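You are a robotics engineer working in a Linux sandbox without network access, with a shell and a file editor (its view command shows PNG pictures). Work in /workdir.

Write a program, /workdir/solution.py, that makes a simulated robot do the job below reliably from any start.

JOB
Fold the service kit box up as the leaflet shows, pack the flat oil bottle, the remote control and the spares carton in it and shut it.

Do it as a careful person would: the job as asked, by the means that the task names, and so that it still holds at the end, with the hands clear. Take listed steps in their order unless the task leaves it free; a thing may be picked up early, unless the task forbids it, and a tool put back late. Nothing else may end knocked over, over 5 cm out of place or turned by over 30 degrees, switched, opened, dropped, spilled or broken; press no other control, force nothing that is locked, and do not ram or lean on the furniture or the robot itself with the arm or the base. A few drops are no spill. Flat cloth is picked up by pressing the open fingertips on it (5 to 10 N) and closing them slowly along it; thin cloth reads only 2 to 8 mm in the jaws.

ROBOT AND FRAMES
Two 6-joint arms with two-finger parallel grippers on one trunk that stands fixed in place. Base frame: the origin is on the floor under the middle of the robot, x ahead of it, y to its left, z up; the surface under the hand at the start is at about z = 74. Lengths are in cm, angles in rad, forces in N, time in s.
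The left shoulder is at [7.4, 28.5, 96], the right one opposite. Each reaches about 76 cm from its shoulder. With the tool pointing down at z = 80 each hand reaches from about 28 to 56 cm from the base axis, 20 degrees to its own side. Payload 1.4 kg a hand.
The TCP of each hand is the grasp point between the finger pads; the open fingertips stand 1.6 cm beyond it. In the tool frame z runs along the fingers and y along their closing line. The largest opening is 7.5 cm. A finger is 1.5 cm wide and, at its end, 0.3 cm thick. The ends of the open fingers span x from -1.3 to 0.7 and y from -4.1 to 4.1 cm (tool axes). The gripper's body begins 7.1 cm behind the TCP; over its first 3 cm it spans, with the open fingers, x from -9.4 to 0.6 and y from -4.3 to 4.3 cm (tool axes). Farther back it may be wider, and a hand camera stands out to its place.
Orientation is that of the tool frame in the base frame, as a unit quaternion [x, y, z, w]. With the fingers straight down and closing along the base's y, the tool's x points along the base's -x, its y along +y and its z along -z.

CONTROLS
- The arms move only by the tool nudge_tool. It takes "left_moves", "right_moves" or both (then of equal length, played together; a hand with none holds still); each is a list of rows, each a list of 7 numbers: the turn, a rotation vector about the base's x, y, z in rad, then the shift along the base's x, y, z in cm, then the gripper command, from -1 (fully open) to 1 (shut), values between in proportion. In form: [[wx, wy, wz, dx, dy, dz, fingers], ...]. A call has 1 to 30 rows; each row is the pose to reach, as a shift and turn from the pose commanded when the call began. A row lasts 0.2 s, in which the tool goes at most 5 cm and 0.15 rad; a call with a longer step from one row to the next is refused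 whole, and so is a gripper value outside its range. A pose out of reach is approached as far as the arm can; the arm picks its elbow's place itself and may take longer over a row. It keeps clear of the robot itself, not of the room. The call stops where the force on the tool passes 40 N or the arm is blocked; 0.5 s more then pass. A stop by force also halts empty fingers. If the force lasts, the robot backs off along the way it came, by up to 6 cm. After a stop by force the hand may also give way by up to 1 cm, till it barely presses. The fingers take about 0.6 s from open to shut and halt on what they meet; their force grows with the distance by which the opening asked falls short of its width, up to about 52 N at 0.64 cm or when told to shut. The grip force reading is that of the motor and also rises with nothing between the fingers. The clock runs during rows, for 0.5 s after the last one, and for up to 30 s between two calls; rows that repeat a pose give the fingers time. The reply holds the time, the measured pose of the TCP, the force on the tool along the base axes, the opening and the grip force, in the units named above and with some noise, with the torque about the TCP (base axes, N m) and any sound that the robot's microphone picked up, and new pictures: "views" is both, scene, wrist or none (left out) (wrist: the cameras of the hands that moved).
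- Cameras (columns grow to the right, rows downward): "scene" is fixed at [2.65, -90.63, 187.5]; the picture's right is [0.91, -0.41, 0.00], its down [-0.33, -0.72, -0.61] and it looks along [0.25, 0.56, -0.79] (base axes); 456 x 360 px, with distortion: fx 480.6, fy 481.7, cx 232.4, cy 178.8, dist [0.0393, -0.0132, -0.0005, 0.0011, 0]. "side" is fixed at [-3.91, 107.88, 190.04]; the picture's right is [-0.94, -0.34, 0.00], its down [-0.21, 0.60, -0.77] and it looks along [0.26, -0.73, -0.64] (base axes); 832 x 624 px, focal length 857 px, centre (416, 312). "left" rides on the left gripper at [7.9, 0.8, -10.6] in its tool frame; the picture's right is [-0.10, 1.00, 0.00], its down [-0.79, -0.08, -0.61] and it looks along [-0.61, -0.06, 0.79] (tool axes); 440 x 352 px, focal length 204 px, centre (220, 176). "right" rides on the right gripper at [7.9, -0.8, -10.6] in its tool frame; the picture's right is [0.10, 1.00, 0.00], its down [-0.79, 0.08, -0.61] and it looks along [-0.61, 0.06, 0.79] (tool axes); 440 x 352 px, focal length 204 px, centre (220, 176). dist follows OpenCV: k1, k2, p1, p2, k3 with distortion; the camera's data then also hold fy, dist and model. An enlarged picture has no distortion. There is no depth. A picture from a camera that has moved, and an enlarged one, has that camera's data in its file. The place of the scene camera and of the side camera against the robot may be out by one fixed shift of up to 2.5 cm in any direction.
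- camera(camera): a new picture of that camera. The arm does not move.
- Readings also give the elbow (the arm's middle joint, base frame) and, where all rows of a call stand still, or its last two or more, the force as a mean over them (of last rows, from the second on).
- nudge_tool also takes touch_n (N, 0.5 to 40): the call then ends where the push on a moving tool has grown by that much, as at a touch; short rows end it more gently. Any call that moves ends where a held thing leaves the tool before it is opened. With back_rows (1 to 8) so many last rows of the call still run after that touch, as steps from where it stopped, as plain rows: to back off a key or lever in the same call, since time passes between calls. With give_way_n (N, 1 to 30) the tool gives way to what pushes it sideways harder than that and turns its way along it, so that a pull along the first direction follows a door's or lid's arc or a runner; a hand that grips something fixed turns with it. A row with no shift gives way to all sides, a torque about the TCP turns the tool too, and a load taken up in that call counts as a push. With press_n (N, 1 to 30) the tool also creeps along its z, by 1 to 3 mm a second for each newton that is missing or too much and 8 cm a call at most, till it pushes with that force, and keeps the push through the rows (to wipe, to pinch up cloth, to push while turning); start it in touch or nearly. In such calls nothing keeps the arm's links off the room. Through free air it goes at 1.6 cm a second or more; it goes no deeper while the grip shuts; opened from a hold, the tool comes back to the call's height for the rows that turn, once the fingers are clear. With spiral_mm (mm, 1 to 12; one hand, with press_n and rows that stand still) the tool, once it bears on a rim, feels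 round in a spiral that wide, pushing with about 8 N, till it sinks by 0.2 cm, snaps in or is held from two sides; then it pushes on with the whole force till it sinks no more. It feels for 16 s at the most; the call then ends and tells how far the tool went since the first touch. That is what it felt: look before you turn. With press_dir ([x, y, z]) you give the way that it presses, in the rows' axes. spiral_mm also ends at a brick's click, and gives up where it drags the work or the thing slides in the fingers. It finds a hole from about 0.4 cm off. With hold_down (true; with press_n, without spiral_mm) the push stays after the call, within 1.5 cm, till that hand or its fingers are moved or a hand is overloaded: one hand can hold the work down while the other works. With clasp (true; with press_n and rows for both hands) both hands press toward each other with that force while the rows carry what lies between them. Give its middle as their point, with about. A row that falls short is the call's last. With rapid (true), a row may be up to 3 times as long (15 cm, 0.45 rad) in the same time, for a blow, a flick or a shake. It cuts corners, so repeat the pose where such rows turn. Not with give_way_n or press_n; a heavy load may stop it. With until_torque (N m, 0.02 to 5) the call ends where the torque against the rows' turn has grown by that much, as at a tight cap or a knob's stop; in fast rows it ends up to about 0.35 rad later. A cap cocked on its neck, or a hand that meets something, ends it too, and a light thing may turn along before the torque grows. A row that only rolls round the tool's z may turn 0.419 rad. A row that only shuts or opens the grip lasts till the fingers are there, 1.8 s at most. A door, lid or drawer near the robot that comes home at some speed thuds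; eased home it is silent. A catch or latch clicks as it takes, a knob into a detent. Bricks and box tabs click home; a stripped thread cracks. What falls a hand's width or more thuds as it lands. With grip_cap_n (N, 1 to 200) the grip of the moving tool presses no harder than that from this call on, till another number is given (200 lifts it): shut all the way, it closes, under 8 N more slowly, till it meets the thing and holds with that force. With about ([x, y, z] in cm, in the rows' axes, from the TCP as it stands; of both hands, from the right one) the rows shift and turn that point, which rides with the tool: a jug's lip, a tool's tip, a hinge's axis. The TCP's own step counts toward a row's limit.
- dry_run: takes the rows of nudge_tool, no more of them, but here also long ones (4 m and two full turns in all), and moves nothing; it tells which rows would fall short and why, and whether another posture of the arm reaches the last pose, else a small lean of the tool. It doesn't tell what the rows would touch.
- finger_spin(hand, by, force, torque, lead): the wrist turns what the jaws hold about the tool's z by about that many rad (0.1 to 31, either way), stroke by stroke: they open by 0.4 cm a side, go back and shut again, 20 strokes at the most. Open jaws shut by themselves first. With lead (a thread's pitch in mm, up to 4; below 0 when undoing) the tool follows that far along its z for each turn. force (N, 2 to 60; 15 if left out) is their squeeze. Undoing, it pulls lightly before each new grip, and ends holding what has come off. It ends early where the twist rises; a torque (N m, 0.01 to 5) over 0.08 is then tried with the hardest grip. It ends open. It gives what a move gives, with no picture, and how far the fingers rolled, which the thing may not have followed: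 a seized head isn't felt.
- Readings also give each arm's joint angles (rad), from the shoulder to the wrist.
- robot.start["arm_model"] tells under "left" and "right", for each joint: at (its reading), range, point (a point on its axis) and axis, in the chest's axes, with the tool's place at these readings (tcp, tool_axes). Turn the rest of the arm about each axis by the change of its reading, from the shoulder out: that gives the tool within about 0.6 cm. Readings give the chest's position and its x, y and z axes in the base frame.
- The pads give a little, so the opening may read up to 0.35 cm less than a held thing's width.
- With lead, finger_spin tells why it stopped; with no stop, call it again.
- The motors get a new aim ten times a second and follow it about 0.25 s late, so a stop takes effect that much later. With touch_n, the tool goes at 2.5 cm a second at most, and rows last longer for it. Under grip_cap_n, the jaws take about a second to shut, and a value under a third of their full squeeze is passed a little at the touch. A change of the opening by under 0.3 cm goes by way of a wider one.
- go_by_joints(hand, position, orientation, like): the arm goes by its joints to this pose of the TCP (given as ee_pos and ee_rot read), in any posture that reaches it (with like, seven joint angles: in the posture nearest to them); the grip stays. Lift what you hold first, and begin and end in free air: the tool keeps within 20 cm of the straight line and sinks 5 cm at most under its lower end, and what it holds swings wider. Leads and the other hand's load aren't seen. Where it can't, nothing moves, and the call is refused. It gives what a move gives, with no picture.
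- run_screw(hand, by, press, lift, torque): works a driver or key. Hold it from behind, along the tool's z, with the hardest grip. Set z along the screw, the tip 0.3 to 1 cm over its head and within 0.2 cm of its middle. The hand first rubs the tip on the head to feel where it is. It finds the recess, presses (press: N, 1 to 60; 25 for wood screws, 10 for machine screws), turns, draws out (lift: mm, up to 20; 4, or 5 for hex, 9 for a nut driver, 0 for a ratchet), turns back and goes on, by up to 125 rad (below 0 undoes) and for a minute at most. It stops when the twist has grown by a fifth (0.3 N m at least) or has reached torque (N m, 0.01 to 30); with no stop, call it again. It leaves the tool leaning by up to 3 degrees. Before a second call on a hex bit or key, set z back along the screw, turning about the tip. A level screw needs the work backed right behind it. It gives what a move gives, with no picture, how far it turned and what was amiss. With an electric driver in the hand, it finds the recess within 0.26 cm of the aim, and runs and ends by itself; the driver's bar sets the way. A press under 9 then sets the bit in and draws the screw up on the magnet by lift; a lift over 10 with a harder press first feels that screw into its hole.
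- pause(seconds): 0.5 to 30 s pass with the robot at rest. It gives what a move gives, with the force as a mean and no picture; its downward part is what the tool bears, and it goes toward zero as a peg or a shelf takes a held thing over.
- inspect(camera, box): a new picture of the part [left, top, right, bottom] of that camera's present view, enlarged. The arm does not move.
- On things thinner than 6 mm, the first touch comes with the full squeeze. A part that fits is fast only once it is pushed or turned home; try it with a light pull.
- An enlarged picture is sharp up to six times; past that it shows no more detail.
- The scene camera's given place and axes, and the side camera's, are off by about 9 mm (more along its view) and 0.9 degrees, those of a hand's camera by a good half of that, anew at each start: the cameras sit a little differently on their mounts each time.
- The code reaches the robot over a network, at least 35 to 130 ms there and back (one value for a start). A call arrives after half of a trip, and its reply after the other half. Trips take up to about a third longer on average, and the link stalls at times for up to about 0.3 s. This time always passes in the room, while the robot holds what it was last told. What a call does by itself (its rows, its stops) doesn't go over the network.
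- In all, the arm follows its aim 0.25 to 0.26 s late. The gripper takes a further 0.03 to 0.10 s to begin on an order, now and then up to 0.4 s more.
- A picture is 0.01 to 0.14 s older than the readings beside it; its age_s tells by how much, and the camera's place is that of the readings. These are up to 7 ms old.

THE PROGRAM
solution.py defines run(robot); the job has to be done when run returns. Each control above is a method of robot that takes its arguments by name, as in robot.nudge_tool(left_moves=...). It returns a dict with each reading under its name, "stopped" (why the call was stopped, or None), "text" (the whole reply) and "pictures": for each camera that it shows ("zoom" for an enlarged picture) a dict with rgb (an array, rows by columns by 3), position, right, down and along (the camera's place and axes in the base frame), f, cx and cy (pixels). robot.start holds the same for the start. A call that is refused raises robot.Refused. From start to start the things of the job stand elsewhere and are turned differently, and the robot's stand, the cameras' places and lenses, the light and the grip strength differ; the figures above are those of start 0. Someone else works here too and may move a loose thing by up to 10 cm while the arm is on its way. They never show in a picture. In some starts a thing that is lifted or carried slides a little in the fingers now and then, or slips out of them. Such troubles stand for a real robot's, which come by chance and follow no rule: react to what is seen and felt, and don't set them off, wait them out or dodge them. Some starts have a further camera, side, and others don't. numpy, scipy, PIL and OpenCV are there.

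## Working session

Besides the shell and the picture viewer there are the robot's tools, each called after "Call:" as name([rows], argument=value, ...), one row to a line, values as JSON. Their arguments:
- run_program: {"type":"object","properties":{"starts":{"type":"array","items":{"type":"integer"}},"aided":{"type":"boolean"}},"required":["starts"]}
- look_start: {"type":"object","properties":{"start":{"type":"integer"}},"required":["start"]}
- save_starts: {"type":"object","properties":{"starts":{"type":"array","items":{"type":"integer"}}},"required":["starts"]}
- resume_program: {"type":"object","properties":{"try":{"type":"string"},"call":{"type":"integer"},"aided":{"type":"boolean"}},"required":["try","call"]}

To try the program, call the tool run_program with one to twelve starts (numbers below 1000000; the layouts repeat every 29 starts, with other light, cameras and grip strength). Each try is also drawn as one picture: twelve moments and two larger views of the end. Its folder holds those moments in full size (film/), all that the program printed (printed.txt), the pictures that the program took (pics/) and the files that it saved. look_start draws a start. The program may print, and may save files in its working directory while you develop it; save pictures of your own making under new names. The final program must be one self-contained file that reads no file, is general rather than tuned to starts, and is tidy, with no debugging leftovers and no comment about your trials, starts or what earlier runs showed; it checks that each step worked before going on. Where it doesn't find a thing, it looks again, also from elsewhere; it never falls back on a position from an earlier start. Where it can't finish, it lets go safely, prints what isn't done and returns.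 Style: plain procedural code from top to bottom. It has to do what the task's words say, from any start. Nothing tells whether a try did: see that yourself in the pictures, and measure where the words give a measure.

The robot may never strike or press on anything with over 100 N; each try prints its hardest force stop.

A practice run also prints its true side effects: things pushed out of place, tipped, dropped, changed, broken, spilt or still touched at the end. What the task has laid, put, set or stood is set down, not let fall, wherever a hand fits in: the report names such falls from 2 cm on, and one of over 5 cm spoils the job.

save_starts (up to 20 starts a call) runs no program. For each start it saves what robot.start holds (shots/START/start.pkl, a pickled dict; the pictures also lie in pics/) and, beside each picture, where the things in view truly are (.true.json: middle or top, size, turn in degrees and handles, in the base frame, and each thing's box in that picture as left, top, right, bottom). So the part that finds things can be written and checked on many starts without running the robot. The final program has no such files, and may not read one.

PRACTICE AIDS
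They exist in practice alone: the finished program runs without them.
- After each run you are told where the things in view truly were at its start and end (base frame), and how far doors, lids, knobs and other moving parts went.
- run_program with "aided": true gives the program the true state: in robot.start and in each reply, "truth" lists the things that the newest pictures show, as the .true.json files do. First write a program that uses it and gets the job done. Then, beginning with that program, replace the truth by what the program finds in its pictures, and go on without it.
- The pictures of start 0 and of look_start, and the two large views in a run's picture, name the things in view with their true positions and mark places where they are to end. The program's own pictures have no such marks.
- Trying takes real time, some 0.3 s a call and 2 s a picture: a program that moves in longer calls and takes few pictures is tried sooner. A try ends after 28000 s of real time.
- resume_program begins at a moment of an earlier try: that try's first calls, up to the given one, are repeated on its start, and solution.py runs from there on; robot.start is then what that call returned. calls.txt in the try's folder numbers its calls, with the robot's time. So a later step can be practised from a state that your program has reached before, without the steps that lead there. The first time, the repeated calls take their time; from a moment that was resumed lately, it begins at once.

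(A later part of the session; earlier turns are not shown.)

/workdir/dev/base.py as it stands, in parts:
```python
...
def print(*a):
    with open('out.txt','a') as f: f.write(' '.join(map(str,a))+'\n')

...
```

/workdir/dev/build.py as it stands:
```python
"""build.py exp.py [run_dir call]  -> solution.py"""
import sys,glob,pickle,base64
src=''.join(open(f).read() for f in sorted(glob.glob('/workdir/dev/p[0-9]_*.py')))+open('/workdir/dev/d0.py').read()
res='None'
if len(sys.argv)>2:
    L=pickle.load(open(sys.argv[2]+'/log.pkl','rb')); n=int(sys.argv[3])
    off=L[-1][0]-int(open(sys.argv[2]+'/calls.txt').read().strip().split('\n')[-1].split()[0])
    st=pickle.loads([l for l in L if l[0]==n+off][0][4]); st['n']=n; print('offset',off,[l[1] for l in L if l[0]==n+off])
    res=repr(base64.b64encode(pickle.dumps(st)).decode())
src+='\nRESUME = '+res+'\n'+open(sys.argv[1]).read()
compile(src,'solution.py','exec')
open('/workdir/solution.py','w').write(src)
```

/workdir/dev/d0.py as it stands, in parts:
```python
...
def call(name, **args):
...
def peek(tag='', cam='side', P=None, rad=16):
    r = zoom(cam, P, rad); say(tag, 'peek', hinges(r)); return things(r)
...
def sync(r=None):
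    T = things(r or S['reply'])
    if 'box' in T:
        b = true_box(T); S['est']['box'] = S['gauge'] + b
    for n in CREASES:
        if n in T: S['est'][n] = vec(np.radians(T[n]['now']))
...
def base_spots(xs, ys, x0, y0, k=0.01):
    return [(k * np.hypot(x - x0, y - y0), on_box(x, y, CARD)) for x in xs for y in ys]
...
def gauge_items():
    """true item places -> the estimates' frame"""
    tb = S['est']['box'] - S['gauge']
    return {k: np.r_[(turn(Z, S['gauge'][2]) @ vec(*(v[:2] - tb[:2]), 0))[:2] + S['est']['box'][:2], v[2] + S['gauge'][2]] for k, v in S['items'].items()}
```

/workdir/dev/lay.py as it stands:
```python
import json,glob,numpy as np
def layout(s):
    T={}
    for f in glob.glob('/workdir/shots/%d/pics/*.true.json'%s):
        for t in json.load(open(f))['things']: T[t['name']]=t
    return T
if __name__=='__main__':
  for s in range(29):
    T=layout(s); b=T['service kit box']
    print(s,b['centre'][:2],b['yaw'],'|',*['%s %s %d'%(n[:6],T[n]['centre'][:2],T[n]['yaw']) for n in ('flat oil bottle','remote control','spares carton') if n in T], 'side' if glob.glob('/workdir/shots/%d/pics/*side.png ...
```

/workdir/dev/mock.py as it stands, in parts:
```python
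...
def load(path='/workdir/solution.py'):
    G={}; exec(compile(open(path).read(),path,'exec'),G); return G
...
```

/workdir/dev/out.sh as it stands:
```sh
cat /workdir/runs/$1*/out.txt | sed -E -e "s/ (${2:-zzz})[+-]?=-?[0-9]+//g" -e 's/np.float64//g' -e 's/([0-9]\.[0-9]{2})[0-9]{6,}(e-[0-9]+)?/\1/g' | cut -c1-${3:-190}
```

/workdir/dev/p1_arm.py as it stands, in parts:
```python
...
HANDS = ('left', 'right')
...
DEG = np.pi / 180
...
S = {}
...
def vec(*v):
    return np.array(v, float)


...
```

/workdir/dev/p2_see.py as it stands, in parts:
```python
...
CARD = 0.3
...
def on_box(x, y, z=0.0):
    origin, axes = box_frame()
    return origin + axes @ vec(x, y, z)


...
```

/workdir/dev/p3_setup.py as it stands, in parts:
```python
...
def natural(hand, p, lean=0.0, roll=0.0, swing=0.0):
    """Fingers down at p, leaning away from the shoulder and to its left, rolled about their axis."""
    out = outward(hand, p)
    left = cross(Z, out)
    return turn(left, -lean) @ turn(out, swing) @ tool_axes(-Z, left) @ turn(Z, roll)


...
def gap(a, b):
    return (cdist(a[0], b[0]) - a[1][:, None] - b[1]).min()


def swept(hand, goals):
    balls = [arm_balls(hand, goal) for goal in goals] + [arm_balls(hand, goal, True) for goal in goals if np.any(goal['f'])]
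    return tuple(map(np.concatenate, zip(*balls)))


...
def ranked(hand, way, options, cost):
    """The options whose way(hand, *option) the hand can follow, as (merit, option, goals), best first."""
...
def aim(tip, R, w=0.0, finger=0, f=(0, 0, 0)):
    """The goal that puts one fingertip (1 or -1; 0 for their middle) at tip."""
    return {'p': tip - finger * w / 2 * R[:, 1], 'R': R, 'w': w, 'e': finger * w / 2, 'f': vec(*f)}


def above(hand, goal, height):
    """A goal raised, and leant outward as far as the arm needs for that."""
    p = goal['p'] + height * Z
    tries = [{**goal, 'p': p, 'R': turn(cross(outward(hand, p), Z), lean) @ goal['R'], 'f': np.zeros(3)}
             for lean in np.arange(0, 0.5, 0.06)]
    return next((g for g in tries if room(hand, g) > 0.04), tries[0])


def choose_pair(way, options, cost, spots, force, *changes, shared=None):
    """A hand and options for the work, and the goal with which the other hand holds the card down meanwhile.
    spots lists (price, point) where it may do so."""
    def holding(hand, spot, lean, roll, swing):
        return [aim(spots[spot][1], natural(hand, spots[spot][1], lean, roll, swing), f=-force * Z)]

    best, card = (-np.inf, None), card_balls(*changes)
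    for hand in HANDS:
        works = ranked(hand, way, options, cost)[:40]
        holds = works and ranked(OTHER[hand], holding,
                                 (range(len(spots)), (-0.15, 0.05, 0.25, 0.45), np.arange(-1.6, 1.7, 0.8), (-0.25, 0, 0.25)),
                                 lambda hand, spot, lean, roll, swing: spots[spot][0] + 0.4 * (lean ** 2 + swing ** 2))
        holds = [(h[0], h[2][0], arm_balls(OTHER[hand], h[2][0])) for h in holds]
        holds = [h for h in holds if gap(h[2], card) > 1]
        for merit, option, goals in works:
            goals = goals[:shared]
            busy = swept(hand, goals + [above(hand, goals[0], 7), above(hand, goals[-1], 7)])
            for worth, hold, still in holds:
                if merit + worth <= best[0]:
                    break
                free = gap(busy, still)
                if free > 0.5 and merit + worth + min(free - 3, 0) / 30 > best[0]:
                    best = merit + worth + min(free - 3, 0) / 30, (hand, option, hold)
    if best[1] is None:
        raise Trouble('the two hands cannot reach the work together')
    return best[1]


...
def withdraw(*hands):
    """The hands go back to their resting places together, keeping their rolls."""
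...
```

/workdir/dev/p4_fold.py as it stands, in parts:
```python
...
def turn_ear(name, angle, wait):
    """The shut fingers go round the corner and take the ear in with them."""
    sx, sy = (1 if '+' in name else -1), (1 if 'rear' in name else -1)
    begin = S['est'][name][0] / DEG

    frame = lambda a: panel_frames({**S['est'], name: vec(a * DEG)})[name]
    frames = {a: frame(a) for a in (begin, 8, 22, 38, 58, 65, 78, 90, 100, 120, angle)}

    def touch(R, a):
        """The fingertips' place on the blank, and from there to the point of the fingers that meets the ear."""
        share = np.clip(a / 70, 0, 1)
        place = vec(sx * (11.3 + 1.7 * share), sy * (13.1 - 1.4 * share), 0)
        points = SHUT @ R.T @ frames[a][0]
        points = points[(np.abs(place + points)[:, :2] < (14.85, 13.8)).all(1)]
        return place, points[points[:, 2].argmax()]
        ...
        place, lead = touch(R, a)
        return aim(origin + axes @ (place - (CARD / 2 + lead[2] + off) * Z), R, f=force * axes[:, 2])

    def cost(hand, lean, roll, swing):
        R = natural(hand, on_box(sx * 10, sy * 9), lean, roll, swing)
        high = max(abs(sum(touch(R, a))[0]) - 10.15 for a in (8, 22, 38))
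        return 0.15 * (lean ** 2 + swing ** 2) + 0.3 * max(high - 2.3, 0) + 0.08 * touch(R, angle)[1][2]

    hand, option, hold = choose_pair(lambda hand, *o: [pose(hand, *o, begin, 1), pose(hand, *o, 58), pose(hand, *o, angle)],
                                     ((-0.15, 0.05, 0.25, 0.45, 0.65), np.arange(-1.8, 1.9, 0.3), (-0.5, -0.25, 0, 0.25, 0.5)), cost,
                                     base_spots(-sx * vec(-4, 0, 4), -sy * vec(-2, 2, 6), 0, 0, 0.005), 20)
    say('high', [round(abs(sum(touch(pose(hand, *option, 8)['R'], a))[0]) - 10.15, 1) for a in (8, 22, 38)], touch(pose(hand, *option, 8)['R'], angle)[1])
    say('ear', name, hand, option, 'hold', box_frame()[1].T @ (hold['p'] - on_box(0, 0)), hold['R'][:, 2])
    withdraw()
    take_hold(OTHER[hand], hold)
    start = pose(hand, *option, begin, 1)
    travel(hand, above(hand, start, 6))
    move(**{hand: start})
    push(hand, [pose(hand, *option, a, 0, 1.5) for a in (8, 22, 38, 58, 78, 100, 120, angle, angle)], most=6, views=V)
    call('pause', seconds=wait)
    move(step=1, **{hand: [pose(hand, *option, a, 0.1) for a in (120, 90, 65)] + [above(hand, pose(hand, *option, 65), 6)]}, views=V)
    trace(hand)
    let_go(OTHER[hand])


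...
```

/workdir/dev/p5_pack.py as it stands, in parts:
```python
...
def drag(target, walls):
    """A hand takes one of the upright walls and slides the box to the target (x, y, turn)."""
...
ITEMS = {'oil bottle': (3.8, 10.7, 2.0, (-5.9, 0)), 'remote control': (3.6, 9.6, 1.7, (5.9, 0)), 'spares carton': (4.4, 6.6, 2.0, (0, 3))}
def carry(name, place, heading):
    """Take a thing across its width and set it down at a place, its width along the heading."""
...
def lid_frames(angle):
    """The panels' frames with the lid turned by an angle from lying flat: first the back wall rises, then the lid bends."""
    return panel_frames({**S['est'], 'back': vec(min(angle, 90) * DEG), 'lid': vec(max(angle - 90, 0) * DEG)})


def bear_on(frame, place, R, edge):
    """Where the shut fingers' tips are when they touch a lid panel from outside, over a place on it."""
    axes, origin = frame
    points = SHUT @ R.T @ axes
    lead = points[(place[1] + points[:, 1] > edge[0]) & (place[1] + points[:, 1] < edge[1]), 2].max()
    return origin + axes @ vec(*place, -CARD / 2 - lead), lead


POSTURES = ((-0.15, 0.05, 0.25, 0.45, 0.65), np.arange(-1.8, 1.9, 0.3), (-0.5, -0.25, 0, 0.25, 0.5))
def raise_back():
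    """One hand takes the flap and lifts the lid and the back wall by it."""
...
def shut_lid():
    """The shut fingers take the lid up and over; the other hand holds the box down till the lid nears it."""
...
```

```bash
cd /workdir && cat dev/mock.py && tail -4 runs/047_start7/calls.txt && cat > dev/e36.py <<'EOF'
def main(robot):
    sync()
    drag(vec(39, -7, 0) + S['gauge'], ('side-', 'side+')); withdraw(); peek(); sync()
    raise_back(); withdraw(); peek(); sync()
    S['items'] = {'oil bottle': vec(42.3, -39.9, 101 * DEG), 'remote control': vec(30.0, -34.9, -107 * DEG), 'spares carton': vec(29.1, 28.0, 167 * DEG)}
    S['items'] = gauge_items()
    for name in ITEMS:
        carry(name, on_box(*ITEMS[name][3], CARD), S['est']['box'][2])
    withdraw(); peek(); sync()
    shut_lid(); withdraw(); peek(); call('pause', seconds=10); peek()
EOF
python3 dev/build.py dev/e36.py runs/047_start7 532 && time python3 dev/mock.py 7 runs/047_start7 532 2>&1 | tail -30 | cut -c1-200
```

```text
"""kinematic mock: python3 dev/mock.py start  (uses solution.py)"""
import sys,pickle,json,glob,os,time
sys.path.insert(0,'/workdir/dev')
from lay import layout
def load(path='/workdir/solution.py'):
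    G={}; exec(compile(open(path).read(),path,'exec'),G); return G
class Mock:
    def __init__(s,G,n):
        s.G=G; s.start=pickle.load(open('/workdir/shots/%d/start.pkl'%n,'rb')); s.start['truth']=list(layout(n).values()); s.r=dict(s.start); s.t=0; s.calls=0
    def nudge_tool(s,**k):
        G=s.G; np=G['np']; S=G['S']; r=dict(s.r); r['stopped']=None; r['text']=''; r['truth']=[]; r['pictures']={}
        for h in G['HANDS']:
            if h+'_moves' in k:
                q=S['want'][h].copy()
                if h=='left': q=(q-[0,0,0,0,np.pi,0])*[-1,1,1,1,-1,-1]
                r[h+'_joint angles']=[q[0],q[1],0,*q[2:]]; r[h+'_grip_width']=round(S['goal'][h]['w'],2); n=len(k[h+'_moves']); r[h+'_finger_force']=10; r[h+'_grip_width']=max(r[h+'_grip_width'],1)
        s.t+=0.2*n+0.7; s.calls+=1; s.r=r; return r
    def pause(s,seconds): s.t+=seconds; return s.r
    def inspect(s,**k): return s.r
    def camera(s,**k): return s.r
if __name__=='__main__':
    os.chdir('/workdir/tmp'); open('out.txt','w').close()
    G=load(); G['survey']=lambda: None; G['trace']=lambda *a: None
    m=Mock(G,int(sys.argv[1]))
    if len(sys.argv)>2:
        L=pickle.load(open('/workdir/'+sys.argv[2]+'/log.pkl','rb')); m.r=[l for l in L if l[0]<=int(sys.argv[3]) and 'left_ee_pos' in l[3]][-1][3]; m.r['text']=''; m.r['pictures']={}; m.start=m.r
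    t=time.time(); G['run'](m); print(open('out.txt').read(), 'cpu %.1f'%(time.time()-t),'sim %.0f'%m.t,'calls',m.calls)
531 1220.8 s nudge_tool
532 1222.7 s nudge_tool
533 1225.5 s nudge_tool
534 1225.6 s inspect
offset 0 ['nudge_tool']
[532] drag right ('side-', 0, np.float64(1.1102230246251565e-16), 1)
[541]  peek 
[541] raise left (0, np.float64(-0.44999999999999996), 1, 0.7) hold [0.  0.  0.3] [ 0.05  0.34 -0.94]
[556]  peek 
[556] carry oil bottle right (1, -1, np.float64(1.1102230246251565e-16), 0)
[566] carry remote control right (-1, -1, np.float64(1.1102230246251565e-16), 0)
[576] carry spares carton left (1, 1, np.float64(1.1102230246251565e-16), 0)
[590]  peek 
[590] Traceback (most recent call last):
  File "/workdir/solution.py", line 1221, in run
    main(robot)
    ~~~~^^^^^^^
  File "/workdir/solution.py", line 1275, in main
    shut_lid(); withdraw(); peek(); call('pause', seconds=10); peek()
    ~~~~~~~~^^
  File "/workdir/solution.py", line 1138, in shut_lid
    hand, option, hold = choose_pair(lambda hand, *o: [pose(hand, *o, a) for a in (begin, 90, 118, 150, 180)], POSTURES,
                         ~~~~~~~~~~~^^^^^^^^^^^^^^^^^^^^^^^^^^^^^^^^^^^^^^^^^^^^^^^^^^^^^^^^^^^^^^^^^^^^^^^^^^^^^^^^^^^^
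                                     lambda hand, lean, roll, swing: 0.15 * (lean ** 2 + swing ** 2) + 0.1 * pose(hand, lean, roll, swing, 90)['lead'],
                                     ^^^^^^^^^^^^^^^^^^^^^^^^^^^^^^^^^^^^^^^^^^^^^^^^^^^^^^^^^^^^^^^^^^^^^^^^^^^^^^^^^^^^^^^^^^^^^^^^^^^^^^^^^^^^^^^^^^
                                     base_spots((0,), (-4, -2.5), 0, 0), 16, {'back': 90}, {'back': 90, 'lid': 28}, shared=3)
                                     ^^^^^^^^^^^^^^^^^^^^^^^^^^^^^^^^^^^^^^^^^^^^^^^^^^^^^^^^^^^^^^^^^^^^^^^^^^^^^^^^^^^^^^^^
  File "/workdir/solution.py", line 661, in choose_pair
    raise Trouble('the two hands cannot reach the work together')
Trouble: the two hands cannot reach the work together

 cpu 1.8 sim 135 calls 54
real	0m2.382s
user	0m2.406s
sys	0m0.067s
```

```bash
cd /workdir && cat > tmp/t.py <<'EOF'
import sys; sys.path.insert(0,'/workdir/dev')
from mock import *
import numpy as np
os.chdir('/workdir/tmp')
G=load(); S=G['S']; import base64
S.update(pickle.loads(base64.b64decode(G['RESUME'])))
globals().update({k:v for k,v in G.items() if not k.startswith('__')})
S['est']['box']=vec(39,-7,0); S['est']['back']=vec(21*DEG)
begin=21
frames = {a: lid_frames(a)['lid'] for a in (21,30, 45, 60, 75, 90, 105, 118, 130, 140, 150, 158, 164, 170, 175, 180)}
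def pose(hand, lean, roll, swing, a, off=0.0, force=2.0):
    R = natural(hand, on_box(0, 5), lean, roll, swing)
    tip, lead = bear_on(frames[a], (0, np.interp(a, (20, 60), (27.4, 26.2))), R, (13, 28.3))
    return {**aim(tip - off * frames[a][0][:, 2], R, f=force * frames[a][0] @ vec(0, -np.interp(a, (30, 60), (1.5, 0)), 1)), 'lead': lead}
for h in HANDS:
  for angs in ((21,),(90,),(118,),(150,),(180,),(21,90),(21,90,118,150,180)):
    r=ranked(h,lambda hand,*o:[pose(hand,*o,a) for a in angs],POSTURES,lambda hand, lean, roll, swing: 0.15 * (lean ** 2 + swing ** 2) + 0.1 * pose(hand, lean, roll, swing, 90)['lead'])
    print(h,angs,len(r),[(round(x[0],2),np.round(x[1],2)) for x in r[:2]])
EOF
python3 tmp/t.py
```

```text
left (21,) 285 [(np.float64(0.16), array([ 0.05, -0.9 , -0.25])), (np.float64(0.16), array([ 0.25, -0.9 ,  0.  ]))]
left (90,) 251 [(np.float64(0.16), array([ 0.25, -0.9 ,  0.  ])), (np.float64(0.15), array([ 0.25, -0.9 , -0.25]))]
left (118,) 213 [(np.float64(0.16), array([ 0.25, -0.9 ,  0.  ])), (np.float64(0.15), array([ 0.25, -0.9 , -0.25]))]
left (150,) 192 [(np.float64(0.16), array([ 0.25, -0.9 ,  0.  ])), (np.float64(0.15), array([ 0.25, -0.9 , -0.25]))]
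left (180,) 192 [(np.float64(0.16), array([ 0.25, -0.9 ,  0.  ])), (np.float64(0.15), array([ 0.25, -0.9 , -0.25]))]
left (21, 90) 219 [(np.float64(0.16), array([ 0.25, -0.9 ,  0.  ])), (np.float64(0.15), array([ 0.25, -0.9 , -0.25]))]
left (21, 90, 118, 150, 180) 157 [(np.float64(0.16), array([ 0.25, -0.9 ,  0.  ])), (np.float64(0.15), array([ 0.25, -0.9 , -0.25]))]
right (21,) 72 [(np.float64(0.02), array([ 0.45, -1.8 ,  0.  ])), (np.float64(-0.01), array([ 0.65, -1.5 , -0.25]))]
right (90,) 206 [(np.float64(0.13), array([ 0.25, -0.9 , -0.25])), (np.float64(0.13), array([ 0.25,  0.6 , -0.25]))]
right (118,) 260 [(np.float64(0.14), array([ 0.05, -1.8 , -0.25])), (np.float64(0.14), array([ 0.05, -0.9 ,  0.  ]))]
right (150,) 313 [(np.float64(0.16), array([ 0.05,  0.6 , -0.25])), (np.float64(0.16), array([-0.15,  0.9 , -0.25]))]
right (180,) 316 [(np.float64(0.16), array([ 0.05,  0.6 , -0.25])), (np.float64(0.16), array([-0.15,  0.6 , -0.25]))]
right (21, 90) 72 [(np.float64(0.02), array([ 0.45, -1.8 ,  0.  ])), (np.float64(-0.01), array([ 0.65, -1.5 , -0.25]))]
right (21, 90, 118, 150, 180) 67 [(np.float64(-0.01), array([ 0.65, -1.5 , -0.25])), (np.float64(-0.03), array([ 0.45, -1.2 ,  0.25]))]
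```

```bash
cd /workdir && cat >> tmp/t.py <<'EOF'
print('--')
for spots in (base_spots((0,), (-4, -2.5), 0, 0),):
  for sh in (1,2,3):
    try: print(sh, choose_pair(lambda hand, *o: [pose(hand, *o, a) for a in (begin, 90, 118, 150, 180)], POSTURES,
                                     lambda hand, lean, roll, swing: 0.15 * (lean ** 2 + swing ** 2) + 0.1 * pose(hand, lean, roll, swing, 90)['lead'],
                                     spots, 16, {'back': 90}, {'back': 90, 'lid': 28}, shared=sh))
    except Trouble as e: print(sh,e)
EOF
sed -i 's/^for h in HANDS:/for h in ():/' tmp/t.py; python3 tmp/t.py | cut -c1-200
```

```text
--
1 the two hands cannot reach the work together
2 the two hands cannot reach the work together
3 the two hands cannot reach the work together
```

```bash
cd /workdir && python3 - <<'EOF'
import re
p='dev/p3_setup.py'; s=open(p).read()
s=s.replace("(range(len(spots)), (-0.15, 0.05, 0.25, 0.45), np.arange(-1.6, 1.7, 0.8), (-0.25, 0, 0.25)),","(range(len(spots)), (-0.15, 0.05, 0.25, 0.45, 0.7), np.arange(-1.6, 1.7, 0.8), (-0.5, -0.25, 0, 0.25, 0.5)),")
s=s.replace("holds = [h for h in holds if gap(h[2], card) > 1]","holds = [h for h in holds if gap(h[2], away_from(card, h[1]['p'])) > 1]")
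s=s.replace("def swept(hand, goals):","""def away_from(balls, point):
    \"\"\"The balls apart from those level with a point or below it that lie close by.\"\"\"
    keep = (np.linalg.norm(balls[0] - point, axis=1) > 6) | (balls[0][:, 2] > point[2] + 0.3)
    return balls[0][keep], balls[1][keep]


def swept(hand, goals):""")
open(p,'w').write(s)
p='dev/p5_pack.py'; s=open(p).read()
s=s.replace("base_spots((0,), (-4, -2.5), 0, 0), 16, {'back': 90}, {'back': 90, 'lid': 28}, shared=3)","[(0.003 * abs(x), on_box(x, -7.8, 5.1)) for x in (-4, 0, 4)], 10, {'back': 90}, {'back': 90, 'lid': 28}, shared=3)")
open(p,'w').write(s)
EOF
python3 dev/build.py dev/e36.py runs/047_start7 532; sed -i 's/for spots in .*/for spots in ([(0.003 * abs(x), on_box(x, -7.8, 5.1)) for x in (-4, 0, 4)],):/; s/spots, 16/spots, 10/' tmp/t.py; python3 tmp/t.py | cut -c1-200
```

```text
offset 0 ['nudge_tool']
--
1 ('left', (0.25, np.float64(-0.8999999999999999), 0), {'p': array([ 35.        , -14.8       ,  79.36864453]), 'R': array([[-0.94933223,  0.31114101,  0.04426715],
       [ 0.31233927,  0.94968723,  0.02320209],
       [-0.03482082,  0.03585286, -0.99875026]]), 'w': 0.0, 'e': 0.0, 'f': array([ -0.,  -0., -10.])})
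2 ('left', (0.25, np.float64(-0.8999999999999999), 0), {'p': array([ 35.        , -14.8       ,  79.36864453]), 'R': array([[-0.94933223,  0.31114101,  0.04426715],
       [ 0.31233927,  0.94968723,  0.02320209],
       [-0.03482082,  0.03585286, -0.99875026]]), 'w': 0.0, 'e': 0.0, 'f': array([ -0.,  -0., -10.])})
3 ('left', (0.25, np.float64(-0.8999999999999999), -0.25), {'p': array([ 35.        , -14.8       ,  79.36864453]), 'R': array([[-0.94933223,  0.31114101,  0.04426715],
       [ 0.31233927,  0.94968723,  0.02320209],
       [-0.03482082,  0.03585286, -0.99875026]]), 'w': 0.0, 'e': 0.0, 'f': array([ -0.,  -0., -10.])})
```

Call:
resume_program(try="047_start7", call=532, aided=true)

```text
start 7: the program ran to its end; ended at 1447 s after 107 calls; force stops 0; side effects: none; picture: runs/048_start7/film.png
truly, at the start (base frame, cm): service kit box middle [41.3, -7.9, 74.1], turned -10.0 degrees; flat oil bottle middle [42.3, -39.9, 75.0], turned 101.0 degrees; service kit box inside top [41.3, -7.7, 74.3], turned -10.0 degrees; remote control middle [30.0, -34.9, 74.8], turned -107.0 degrees; spares carton middle [30.3, 27.5, 75.0], turned -177.0 degrees; service kit box left back ear middle [30.9, 4.7, 74.1], turned to 0.0 degrees (shut 90.0, open 0.0); service kit box inner wall middle [38.4, -23.6, 74.1], turned to -0.0 degrees (shut 90.0, open 0.0); service kit box wall top middle [38.9, -21.0, 74.1], turned to -0.0 degrees (shut 90.0, open 0.0); service kit box front wall middle [39.4, -18.3, 74.1], turned to -0.0 degrees (shut 90.0, open 0.0); service kit box left side middle [28.9, -5.6, 74.1], turned to 0.0 degrees (shut 90.0, open 0.0); service kit box left front ear middle [27.0, -16.2, 74.1], turned to -0.0 degrees (shut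 90.0, open 0.0); service kit box left lid wing middle [33.7, 14.8, 74.1], turned to 0.0 degrees (shut 90.0, open 0.0); service kit box back wall middle [43.2, 2.5, 74.1], turned to -0.0 degrees (shut 90.0, open 0.0); service kit box right front ear middle [51.7, -20.7, 74.1], turned to -0.0 degrees (shut 90.0, open 0.0); service kit box lid middle [45.0, 12.4, 74.1], turned to 0.0 degrees (shut 90.0, open 0.0); service kit box right side middle [53.7, -10.1, 74.1], turned to 0.0 degrees (shut 90.0, open 0.0)
truly, at the end (base frame, cm): service kit box middle [39.1, -7.1, 74.1], turned 0.0 degrees; flat oil bottle middle [32.9, -7.1, 75.3], turned 180.0 degrees; service kit box inside top [39.1, -6.9, 74.3], turned 0.0 degrees; remote control middle [44.8, -6.6, 75.1], turned 0.0 degrees; spares carton middle [38.9, -4.0, 75.3], turned 0.0 degrees; service kit box lid flap middle [39.1, 19.8, 80.9], turned to 89.1 degrees (shut 90.0, open 0.0); service kit box left lid wing middle [29.5, 12.9, 78.5], turned to 92.8 degrees (shut 90.0, open 0.0); service kit box wall top middle [39.1, -15.0, 79.0], turned to 82.3 degrees (shut 90.0, open 0.0); service kit box left front ear middle [31.8, -14.9, 76.6], turned to 89.6 degrees (shut 90.0, open 0.0); service kit box lid middle [39.1, 13.1, 76.6], turned to 17.4 degrees (shut 90.0, open 0.0); service kit box front wall middle [39.1, -15.3, 76.6], turned to 89.4 degrees (shut 90.0, open 0.0); service kit box inner wall middle [39.1, -14.6, 76.7], turned to 96.8 degrees (shut 90.0, open 0.0); red lead middle [31.0, 46.7, 74.3]; service kit box right lid wing middle [48.7, 12.8, 78.5], turned to 91.7 degrees (shut 90.0, open 0.0); service kit box left side middle [28.9, -7.1, 76.6], turned to 88.8 degrees (shut 90.0, open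 0.0); service kit box left back ear middle [31.5, 1.4, 76.6], turned to 76.5 degrees (shut 90.0, open 0.0)
truly, parts that move: service kit box left back ear turns from 90 (shut) to 0 (open) degrees: 0 at the start, 0 to 76.5 on the way, 76.5 at the end; service kit box inner wall turns from 90 (shut) to 0 (open) degrees: -0 at the start, -0 to 99.1 on the way, 96.8 at the end; service kit box wall top turns from 90 (shut) to 0 (open) degrees: -0 at the start, -0 to 82.3 on the way, 82.3 at the end; service kit box front wall turns from 90 (shut) to 0 (open) degrees: -0 at the start, -0 to 89.7 on the way, 89.4 at the end; service kit box left side turns from 90 (shut) to 0 (open) degrees: 0 at the start, 0 to 89.9 on the way, 88.8 at the end; service kit box left front ear turns from 90 (shut) to 0 (open) degrees: -0 at the start, -0 to 90.2 on the way, 89.6 at the end; service kit box left lid wing turns from 90 (shut) to 0 (open) degrees: 0 at the start, 0 to 93.4 on the way, 92.8 at the end; service kit box back wall turns from 90 (shut) to 0 (open) degrees: -0 at the start, -0.7 to 16.6 on the way, 0.8 at the end
```

```bash
cd /workdir && sh dev/out.sh 048 'front|top|inner|side|ear|rear'
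```

```text
[532] drag right ('side-', 0, (1.11), 1)
[536]  R -10.2,0.0,2.2 miss 0.14,-0.17,-0.36 tilt 0,-0 w 0.22 30N f 0.0,0.0,0.0 F -0.1,0.1,0.2 wing-=93 box [37.5, -11.7, 74.2] 20.0 t0
[537]  R -6.7,7.3,2.2 miss 0.07,-0.19,-0.16 tilt 0,0 w 0.22 31N f 0.0,0.0,0.0 F 0.1,-1.2,-0.4 back=-1 wing-=93 box [39.2, -7.0, 74.3] 1.0 t0
[541]  R -6.7,7.3,9.2 miss 0.11,-0.04,0.19 tilt 1,0 w 4.02 0N f 0.0,0.0,0.0 F 0.2,0.2,-0.3 wing-=93 box [38.9, -7.2, 74.2] 0.0 t0
[543]  peek flap=102 wing-=93
[543] raise left (0, (-0.44), 1, 0.7) hold [0.  0.  0.3] [ 0.05  0.34 -0.94]
[549]  L 0.0,28.1,1.1 miss -0.35,0.05,-0.23 tilt 28,12 w 0.24 25N f 0.0,0.0,0.0 F -0.3,0.4,1.6 flap=101 wing-=93 box [38.9, -7.2, 74.1] 0.0 t0
[550]  L 0.0,26.0,9.1 miss -0.30,0.02,0.14 tilt 31,28 w 0.24 26N f 0.0,-0.6,1.4 F -1.4,2.4,-0.4 back=15 lid=13 flap=89 wing-=93
[551]  L -0.0,20.8,15.6 miss -0.28,-0.58,-0.43 tilt 36,43 w 0.24 25N f 0.0,-1.1,1.0 F 0.6,2.3,-2.3 back=16 lid=43 flap=73
[553]  L 0.0,26.0,9.1 miss -0.25,-0.14,0.08 tilt 31,27 w 0.24 26N f 0.0,0.0,0.0 F 1.1,-1.7,-0.7 back=7 lid=24 flap=86 wing-=93 box [38.9, -7.1, 74.1] 0.0 t0
[555]  L -2.0,24.0,16.6 miss -0.52,-0.06,0.03 tilt 30,27 w 3.04 0N f 0.0,0.0,0.0 F 0.1,0.1,-0.7 back=2 flap=86 wing-=93
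[558]  peek lid=18 flap=86 wing+=92 wing-=93
[558] carry oil bottle right (1, -1, (1.11), 0)
[564]  R 3.4,-32.8,0.5 miss -0.16,-0.01,-0.18 tilt -0,-0 w 6.36 0N f 0.0,0.0,0.0 F -1.3,0.0,-0.4 lid=18 flap=86 wing+=92 wing-=93
[565]  R 3.4,-32.8,0.5 miss -0.13,-0.05,-0.21 tilt -0,-0 w 3.76 17N f 0.0,0.0,0.0 F 0.3,0.0,0.8 lid=18 flap=86 wing+=92 wing-=93
[566]  R 3.4,-32.8,10.5 miss -0.16,-0.04,-0.21 tilt -0,-0 w 3.76 16N f 0.0,0.0,0.0 F -0.7,-0.3,-1.3 lid=18 flap=86 wing+=92 wing-=93
[572]  R -5.9,0.0,0.8 miss -0.17,0.03,0.03 tilt -0,-0 w 3.76 17N f 0.0,0.0,-3.0 F -0.1,0.3,2.8 back=2 flap=86 wing-=93
[573]  R -5.9,0.0,0.8 miss -0.15,-0.05,-0.02 tilt -0,-0 w 4.76 0N f 0.0,0.0,0.0 F -0.4,-0.4,0.6 back=2 flap=86 wing-=93
[574]  R -5.9,0.0,10.8 miss -0.08,-0.09,0.15 tilt 0,-0 w 4.76 0N f 0.0,0.0,0.0 F -0.2,-0.2,-0.4 back=2 flap=86 wing-=93
[574] carry remote control right (-1, -1, (1.11), 0)
[580]  R -8.9,-27.8,0.5 miss -0.13,0.03,-0.20 tilt 0,0 w 6.24 0N f 0.0,0.0,0.0 F -0.2,0.9,0.9 lid=18 flap=86 wing+=92 wing-=93
[581]  R -8.9,-27.8,0.5 miss -0.35,0.02,-0.37 tilt -0,0 w 3.56 17N f 0.0,0.0,0.0 F 0.4,0.1,0.9 lid=18 flap=86 wing+=92 wing-=93
[582]  R -8.9,-27.8,10.5 miss -0.10,0.06,-0.11 tilt 0,0 w 3.56 17N f 0.0,0.0,0.0 F 0.0,1.4,-0.5 lid=18 flap=86 wing+=92 wing-=93
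[588]  R 5.9,-0.0,0.8 miss -0.00,0.04,0.00 tilt -0,-0 w 3.56 17N f 0.0,0.0,-3.0 F -0.1,0.1,4.3 back=2 flap=86 wing+=92
[589]  R 5.9,-0.0,0.8 miss -0.02,-0.07,-0.07 tilt 0,-0 w 4.6 0N f 0.0,0.0,0.0 F -0.7,-0.4,0.4 back=2 flap=86 wing+=92
[590]  R 5.9,-0.0,10.8 miss -0.09,-0.24,0.08 tilt 0,-0 w 4.6 0N f 0.0,0.0,0.0 F 0.5,-1.1,-1.7 back=2 flap=86 wing+=92
[590] carry spares carton left (1, 1, (1.11), 0)
[597]  L -9.8,35.1,0.5 miss -0.86,0.00,-0.71 tilt 1,0 w 6.96 0N f 0.0,0.0,0.0 F -0.7,0.0,9.1 back=2 lid=18 flap=86 wing+=92 wing-=93
[598]  L -9.8,35.1,0.5 miss -1.34,0.01,-0.77 tilt -0,0 w 4.38 17N f 0.0,0.0,0.0 F -1.3,1.1,9.1 back=2 lid=18 flap=86 wing+=92 wing-=93
[599]  L -9.8,35.1,10.5 miss -0.72,0.12,-0.61 tilt 1,0 w 4.36 17N f 0.0,0.0,0.0 F 0.8,-0.3,-1.5 back=2 lid=18 flap=86 wing+=92 wing-=93
[606]  L 0.0,3.0,0.8 miss -0.24,0.03,-0.40 tilt -0,0 w 4.36 17N f 0.0,0.0,-3.0 F 0.3,-1.0,4.0 back=2 lid=18 wing-=93
[607]  L 0.0,3.0,0.8 miss -0.25,0.15,-0.30 tilt -0,1 w 5.42 0N f 0.0,0.0,0.0 F -1.8,1.8,-0.0 back=2 lid=18 wing-=93 box [39.1, -7.1, 74.1] 0.0 t0
[608]  L 0.0,3.0,10.8 miss 0.07,-0.07,0.16 tilt 0,-0 w 5.42 0N f 0.0,0.0,0.0 F -1.4,1.5,-0.3 back=2 lid=18 wing-=93
[610]  peek lid=18 flap=86 wing-=93
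[610] shut left (0.25, (-0.89), -0.25) hold [-4.  -7.8  5.1] [ 0.04  0.02 -1.  ]
[616]  L 0.0,25.5,8.0 miss 0.07,-1.11,0.37 tilt 0,-23 w 0.0 43N f 0.0,-3.6,0.2 F 1.0,1.5,-1.0 lid=31 flap=87 wing+=92 wing-=93
[617]  L -0.0,13.4,17.4 miss 0.15,-0.83,0.61 tilt 1,-23 w 0.0 43N f 0.0,-1.9,0.5 F -1.7,1.7,-0.4 lid=17 flap=89 wing+=92
[618]  L 0.0,2.2,16.8 miss 0.10,-0.89,0.23 tilt 0,-22 w 0.0 42N f 0.0,-1.8,-0.9 F -2.9,3.0,-2.0 back=1 lid=17 wing+=92
[619]  L 0.0,2.2,16.8 miss 0.16,-0.89,0.27 tilt 1,-22 w 0.0 42N f 0.0,-1.8,-0.9 F -0.9,2.4,-0.7 back=1 lid=17 wing+=92
[621]  L 0.0,-0.1,15.3 miss -0.10,-0.46,0.08 tilt -0,-22 w 0.0 43N f -0.0,-1.5,-1.3 F -1.4,1.4,-0.7 back=1 lid=17 wing+=92
[622]  L 0.0,-1.8,13.7 miss 0.05,-0.52,0.09 tilt 0,-22 w 0.0 42N f -0.0,-1.3,-1.5 F -0.1,-0.6,-1.0 back=1 lid=17 wing+=92
[623]  L 0.0,-3.2,11.8 miss -0.20,-0.17,-0.27 tilt -0,-21 w 0.0 43N f 0.0,-1.0,-1.7 F -1.8,2.1,-0.2 back=1 lid=17 wing+=92
[624]  L -0.0,-4.1,10.1 miss -0.14,0.04,-0.40 tilt -0,-20 w 0.0 43N f -0.0,-0.7,-1.9 F -2.6,2.1,0.5 back=1 lid=17 wing+=92
[625]  L -0.0,-4.5,8.8 miss -0.17,0.11,-0.45 tilt -0,-20 w 0.0 42N f 0.0,-0.6,-1.9 F -0.7,0.8,0.4 back=1 lid=17 wing+=92
[626]  L 0.0,-4.9,7.4 miss -0.23,0.32,-0.52 tilt -1,-20 w 0.0 42N f 0.0,-0.3,-2.0 F 0.6,-0.1,0.5 back=1 lid=17 wing-=93
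[627]  L -0.0,-5.0,6.3 miss -0.24,0.49,-0.50 tilt -1,-20 w 0.0 43N f 0.0,-0.2,-2.0 F 0.1,0.6,0.3 back=1 lid=17 wing-=93
[628]  L -0.0,-5.1,5.2 miss -0.33,0.54,-0.45 tilt -0,-19 w 0.0 43N f -0.0,-0.0,-2.0 F 0.6,0.7,1.4 back=1 lid=17 wing-=93
[629]  peek back=1 lid=17 wing-=93
[630]  L -0.0,-5.1,5.2 miss -0.64,1.22,-2.06 tilt -1,-17 w 0.0 42N f 0.0,-0.0,-5.0 F -0.5,0.7,0.1 back=1 lid=17 wing-=93
[631]  L -0.0,-5.1,5.2 miss -1.15,2.44,-3.86 tilt -2,-14 w 0.0 42N f -0.0,-0.0,-9.0 F -0.1,0.1,0.2 back=1 lid=17 wing-=93
[632]  L -0.0,-5.1,5.2 miss -1.46,3.01,-4.70 tilt -3,-12 w 0.0 42N f -0.0,-0.0,-14.0 F -0.0,0.1,4.4 back=1 lid=17 wing-=93
[634]  L -0.0,-5.1,7.2 miss 0.13,0.10,-0.22 tilt 1,-20 w 0.0 42N f 0.0,0.0,0.0 F 0.4,-0.2,-0.9 back=1 lid=17 wing+=92
[635]  L -0.0,-5.1,19.2 miss 0.10,-0.05,0.62 tilt 3,-24 w 0.0 42N f 0.0,0.0,0.0 F -2.1,2.4,-1.7 back=1 lid=17 wing-=93
[637]  peek lid=17 flap=89 wing+=92 wing-=93
[639]  peek lid=17 flap=89 wing+=92 wing-=93
```

```bash
cd /workdir && python3 - <<'EOF'
p='dev/p4_fold.py'; s=open(p).read()
s=s.replace("frames = {a: frame(a) for a in (begin, 8, 22, 38, 58, 65, 78, 90, 100, 120, angle)}","frames = {a: frame(a) for a in (begin, 8, 22, 38, 58, 65, 78, 80, 90, 100, 120, 138, angle)}")
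s=s.replace("for a in (8, 22, 38, 58, 78, 100, 120, angle, angle)], most=6","for a in (8, 22, 38, 58, 78, 100, 120, 138, angle, angle) if a > begin], most=6")
s=s.replace("for a in (120, 90, 65)] + [above(hand, pose(hand, *option, 65), 6)]","for a in (120, 90, 80)] + [above(hand, pose(hand, *option, 80), 6)]")
s=s.replace("pose(hand, *o, begin, 1), pose(hand, *o, 58), pose(hand, *o, angle)]","pose(hand, *o, begin, 1), pose(hand, *o, 58 if begin < 58 else 100), pose(hand, *o, angle)]")
open(p,'w').write(s)
EOF
cat > dev/e37.py <<'EOF'
def main(robot):
    sync()
    drag(vec(39, -7, 0) + S['gauge'], ('side-', 'side+')); withdraw(); peek(); sync()
    S['est']['rear+'] = S['est']['rear-'] = vec(75 * DEG)
    turn_ear('rear+', 152, 6); sync()
    turn_ear('rear-', 152, 6); withdraw(); peek(); sync()
    raise_back(); withdraw(); peek(); sync()
    if S['est']['back'][0] < 0.05: S['est']['back'] = vec(20 * DEG)
    shut_lid(); withdraw(); peek(); call('pause', seconds=10); peek()
EOF
python3 dev/build.py dev/e37.py runs/047_start7 532 && time python3 dev/mock.py 7 runs/047_start7 532 2>&1 | tail -30 | cut -c1-200
```

```text
offset 0 ['nudge_tool']
[532] drag right ('side-', 0, np.float64(1.1102230246251565e-16), 1)
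[541]  peek 
[541] high [np.float64(1.6), np.float64(1.9), np.float64(2.3)] [ 1.78 -6.18  0.32]
[541] ear rear+ left (0.25, np.float64(-1.8), -0.5) hold [ 0.  -2.   0.3] [ 0.21  0.13 -0.97]
[555] high [np.float64(1.6), np.float64(1.9), np.float64(2.0)] [-0.07 -0.06  0.55]
[555] ear rear- left (0.45, np.float64(-1.8), -0.25) hold [ 0.  -2.   0.3] [ 0.04  0.03 -1.  ]
[572]  peek 
[572] raise left (0, np.float64(-0.44999999999999996), 1, 0.7) hold [0.  0.  0.3] [ 0.05  0.34 -0.94]
[587]  peek 
[587] shut left (0.25, np.float64(-0.8999999999999999), -0.25) hold [-4.  -7.8  5.1] [ 0.04  0.02 -1.  ]
[606]  peek 
[614]  peek 
[616]  peek 
 cpu 6.3 sim 191 calls 73
real	0m6.978s
user	0m6.991s
sys	0m0.083s
```

Call:
resume_program(try="047_start7", call=532, aided=true)

```text
start 7: the program ran to its end; ended at 1424 s after 86 calls; force stops 0; side effects: none; picture: runs/049_start7/film.png
truly, at the start (base frame, cm): service kit box middle [41.3, -7.9, 74.1], turned -10.0 degrees; flat oil bottle middle [42.3, -39.9, 75.0], turned 101.0 degrees; service kit box inside top [41.3, -7.7, 74.3], turned -10.0 degrees; remote control middle [30.0, -34.9, 74.8], turned -107.0 degrees; spares carton middle [30.3, 27.5, 75.0], turned -177.0 degrees; service kit box left back ear middle [30.9, 4.7, 74.1], turned to 0.0 degrees (shut 90.0, open 0.0); service kit box inner wall middle [38.4, -23.6, 74.1], turned to -0.0 degrees (shut 90.0, open 0.0); service kit box wall top middle [38.9, -21.0, 74.1], turned to -0.0 degrees (shut 90.0, open 0.0); service kit box front wall middle [39.4, -18.3, 74.1], turned to -0.0 degrees (shut 90.0, open 0.0); service kit box left side middle [28.9, -5.6, 74.1], turned to 0.0 degrees (shut 90.0, open 0.0); service kit box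 left front ear middle [27.0, -16.2, 74.1], turned to -0.0 degrees (shut 90.0, open 0.0); service kit box left lid wing middle [33.7, 14.8, 74.1], turned to 0.0 degrees (shut 90.0, open 0.0); service kit box back wall middle [43.2, 2.5, 74.1], turned to -0.0 degrees (shut 90.0, open 0.0); service kit box right front ear middle [51.7, -20.7, 74.1], turned to -0.0 degrees (shut 90.0, open 0.0); service kit box lid middle [45.0, 12.4, 74.1], turned to 0.0 degrees (shut 90.0, open 0.0); service kit box right side middle [53.7, -10.1, 74.1], turned to 0.0 degrees (shut 90.0, open 0.0)
truly, at the end (base frame, cm): service kit box middle [39.2, -6.9, 74.1], turned 0.0 degrees; flat oil bottle middle [42.3, -39.9, 75.0], turned 101.0 degrees; service kit box inside top [39.2, -6.8, 74.3], turned 0.0 degrees; remote control middle [30.0, -34.9, 74.8], turned -107.0 degrees; spares carton middle [29.1, 28.0, 75.0], turned 167.0 degrees; service kit box lid flap middle [39.1, 19.7, 81.2], turned to 102.7 degrees (shut 90.0, open 0.0); service kit box left lid wing middle [29.5, 13.0, 79.3], turned to 92.8 degrees (shut 90.0, open 0.0); service kit box wall top middle [39.3, -14.8, 79.0], turned to 80.6 degrees (shut 90.0, open 0.0); service kit box left front ear middle [32.0, -14.8, 76.6], turned to 89.6 degrees (shut 90.0, open 0.0); service kit box lid middle [39.1, 13.2, 77.4], turned to -0.2 degrees (shut 90.0, open 0.0); service kit box front wall middle [39.3, -15.1, 76.6], turned to 89.5 degrees (shut 90.0, open 0.0); service kit box inner wall middle [39.3, -14.4, 76.7], turned to 98.4 degrees (shut 90.0, open 0.0); service kit box right lid wing middle [48.8, 13.1, 79.3], turned to 91.7 degrees (shut 90.0, open 0.0); red lead middle [31.0, 46.7, 74.3]; service kit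 box left side middle [29.1, -7.0, 76.6], turned to 89.6 degrees (shut 90.0, open 0.0); service kit box back wall middle [39.2, 3.5, 74.8], turned to 15.4 degrees (shut 90.0, open 0.0)
truly, parts that move: service kit box left back ear turns from 90 (shut) to 0 (open) degrees: 0 at the start, 0 to 149.5 on the way, 88.4 at the end; service kit box inner wall turns from 90 (shut) to 0 (open) degrees: -0 at the start, -0 to 99.1 on the way, 98.4 at the end; service kit box wall top turns from 90 (shut) to 0 (open) degrees: -0 at the start, -0 to 80.6 on the way, 80.6 at the end; service kit box front wall turns from 90 (shut) to 0 (open) degrees: -0 at the start, -0 to 89.6 on the way, 89.5 at the end; service kit box left side turns from 90 (shut) to 0 (open) degrees: 0 at the start, 0 to 89.7 on the way, 89.6 at the end; service kit box left front ear turns from 90 (shut) to 0 (open) degrees: -0 at the start, -0 to 89.6 on the way, 89.6 at the end; service kit box left lid wing turns from 90 (shut) to 0 (open) degrees: 0 at the start, 0 to 92.9 on the way, 92.8 at the end; service kit box back wall turns from 90 (shut) to 0 (open) degrees: -0 at the start, -0.4 to 40.5 on the way, 15.4 at the end
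```

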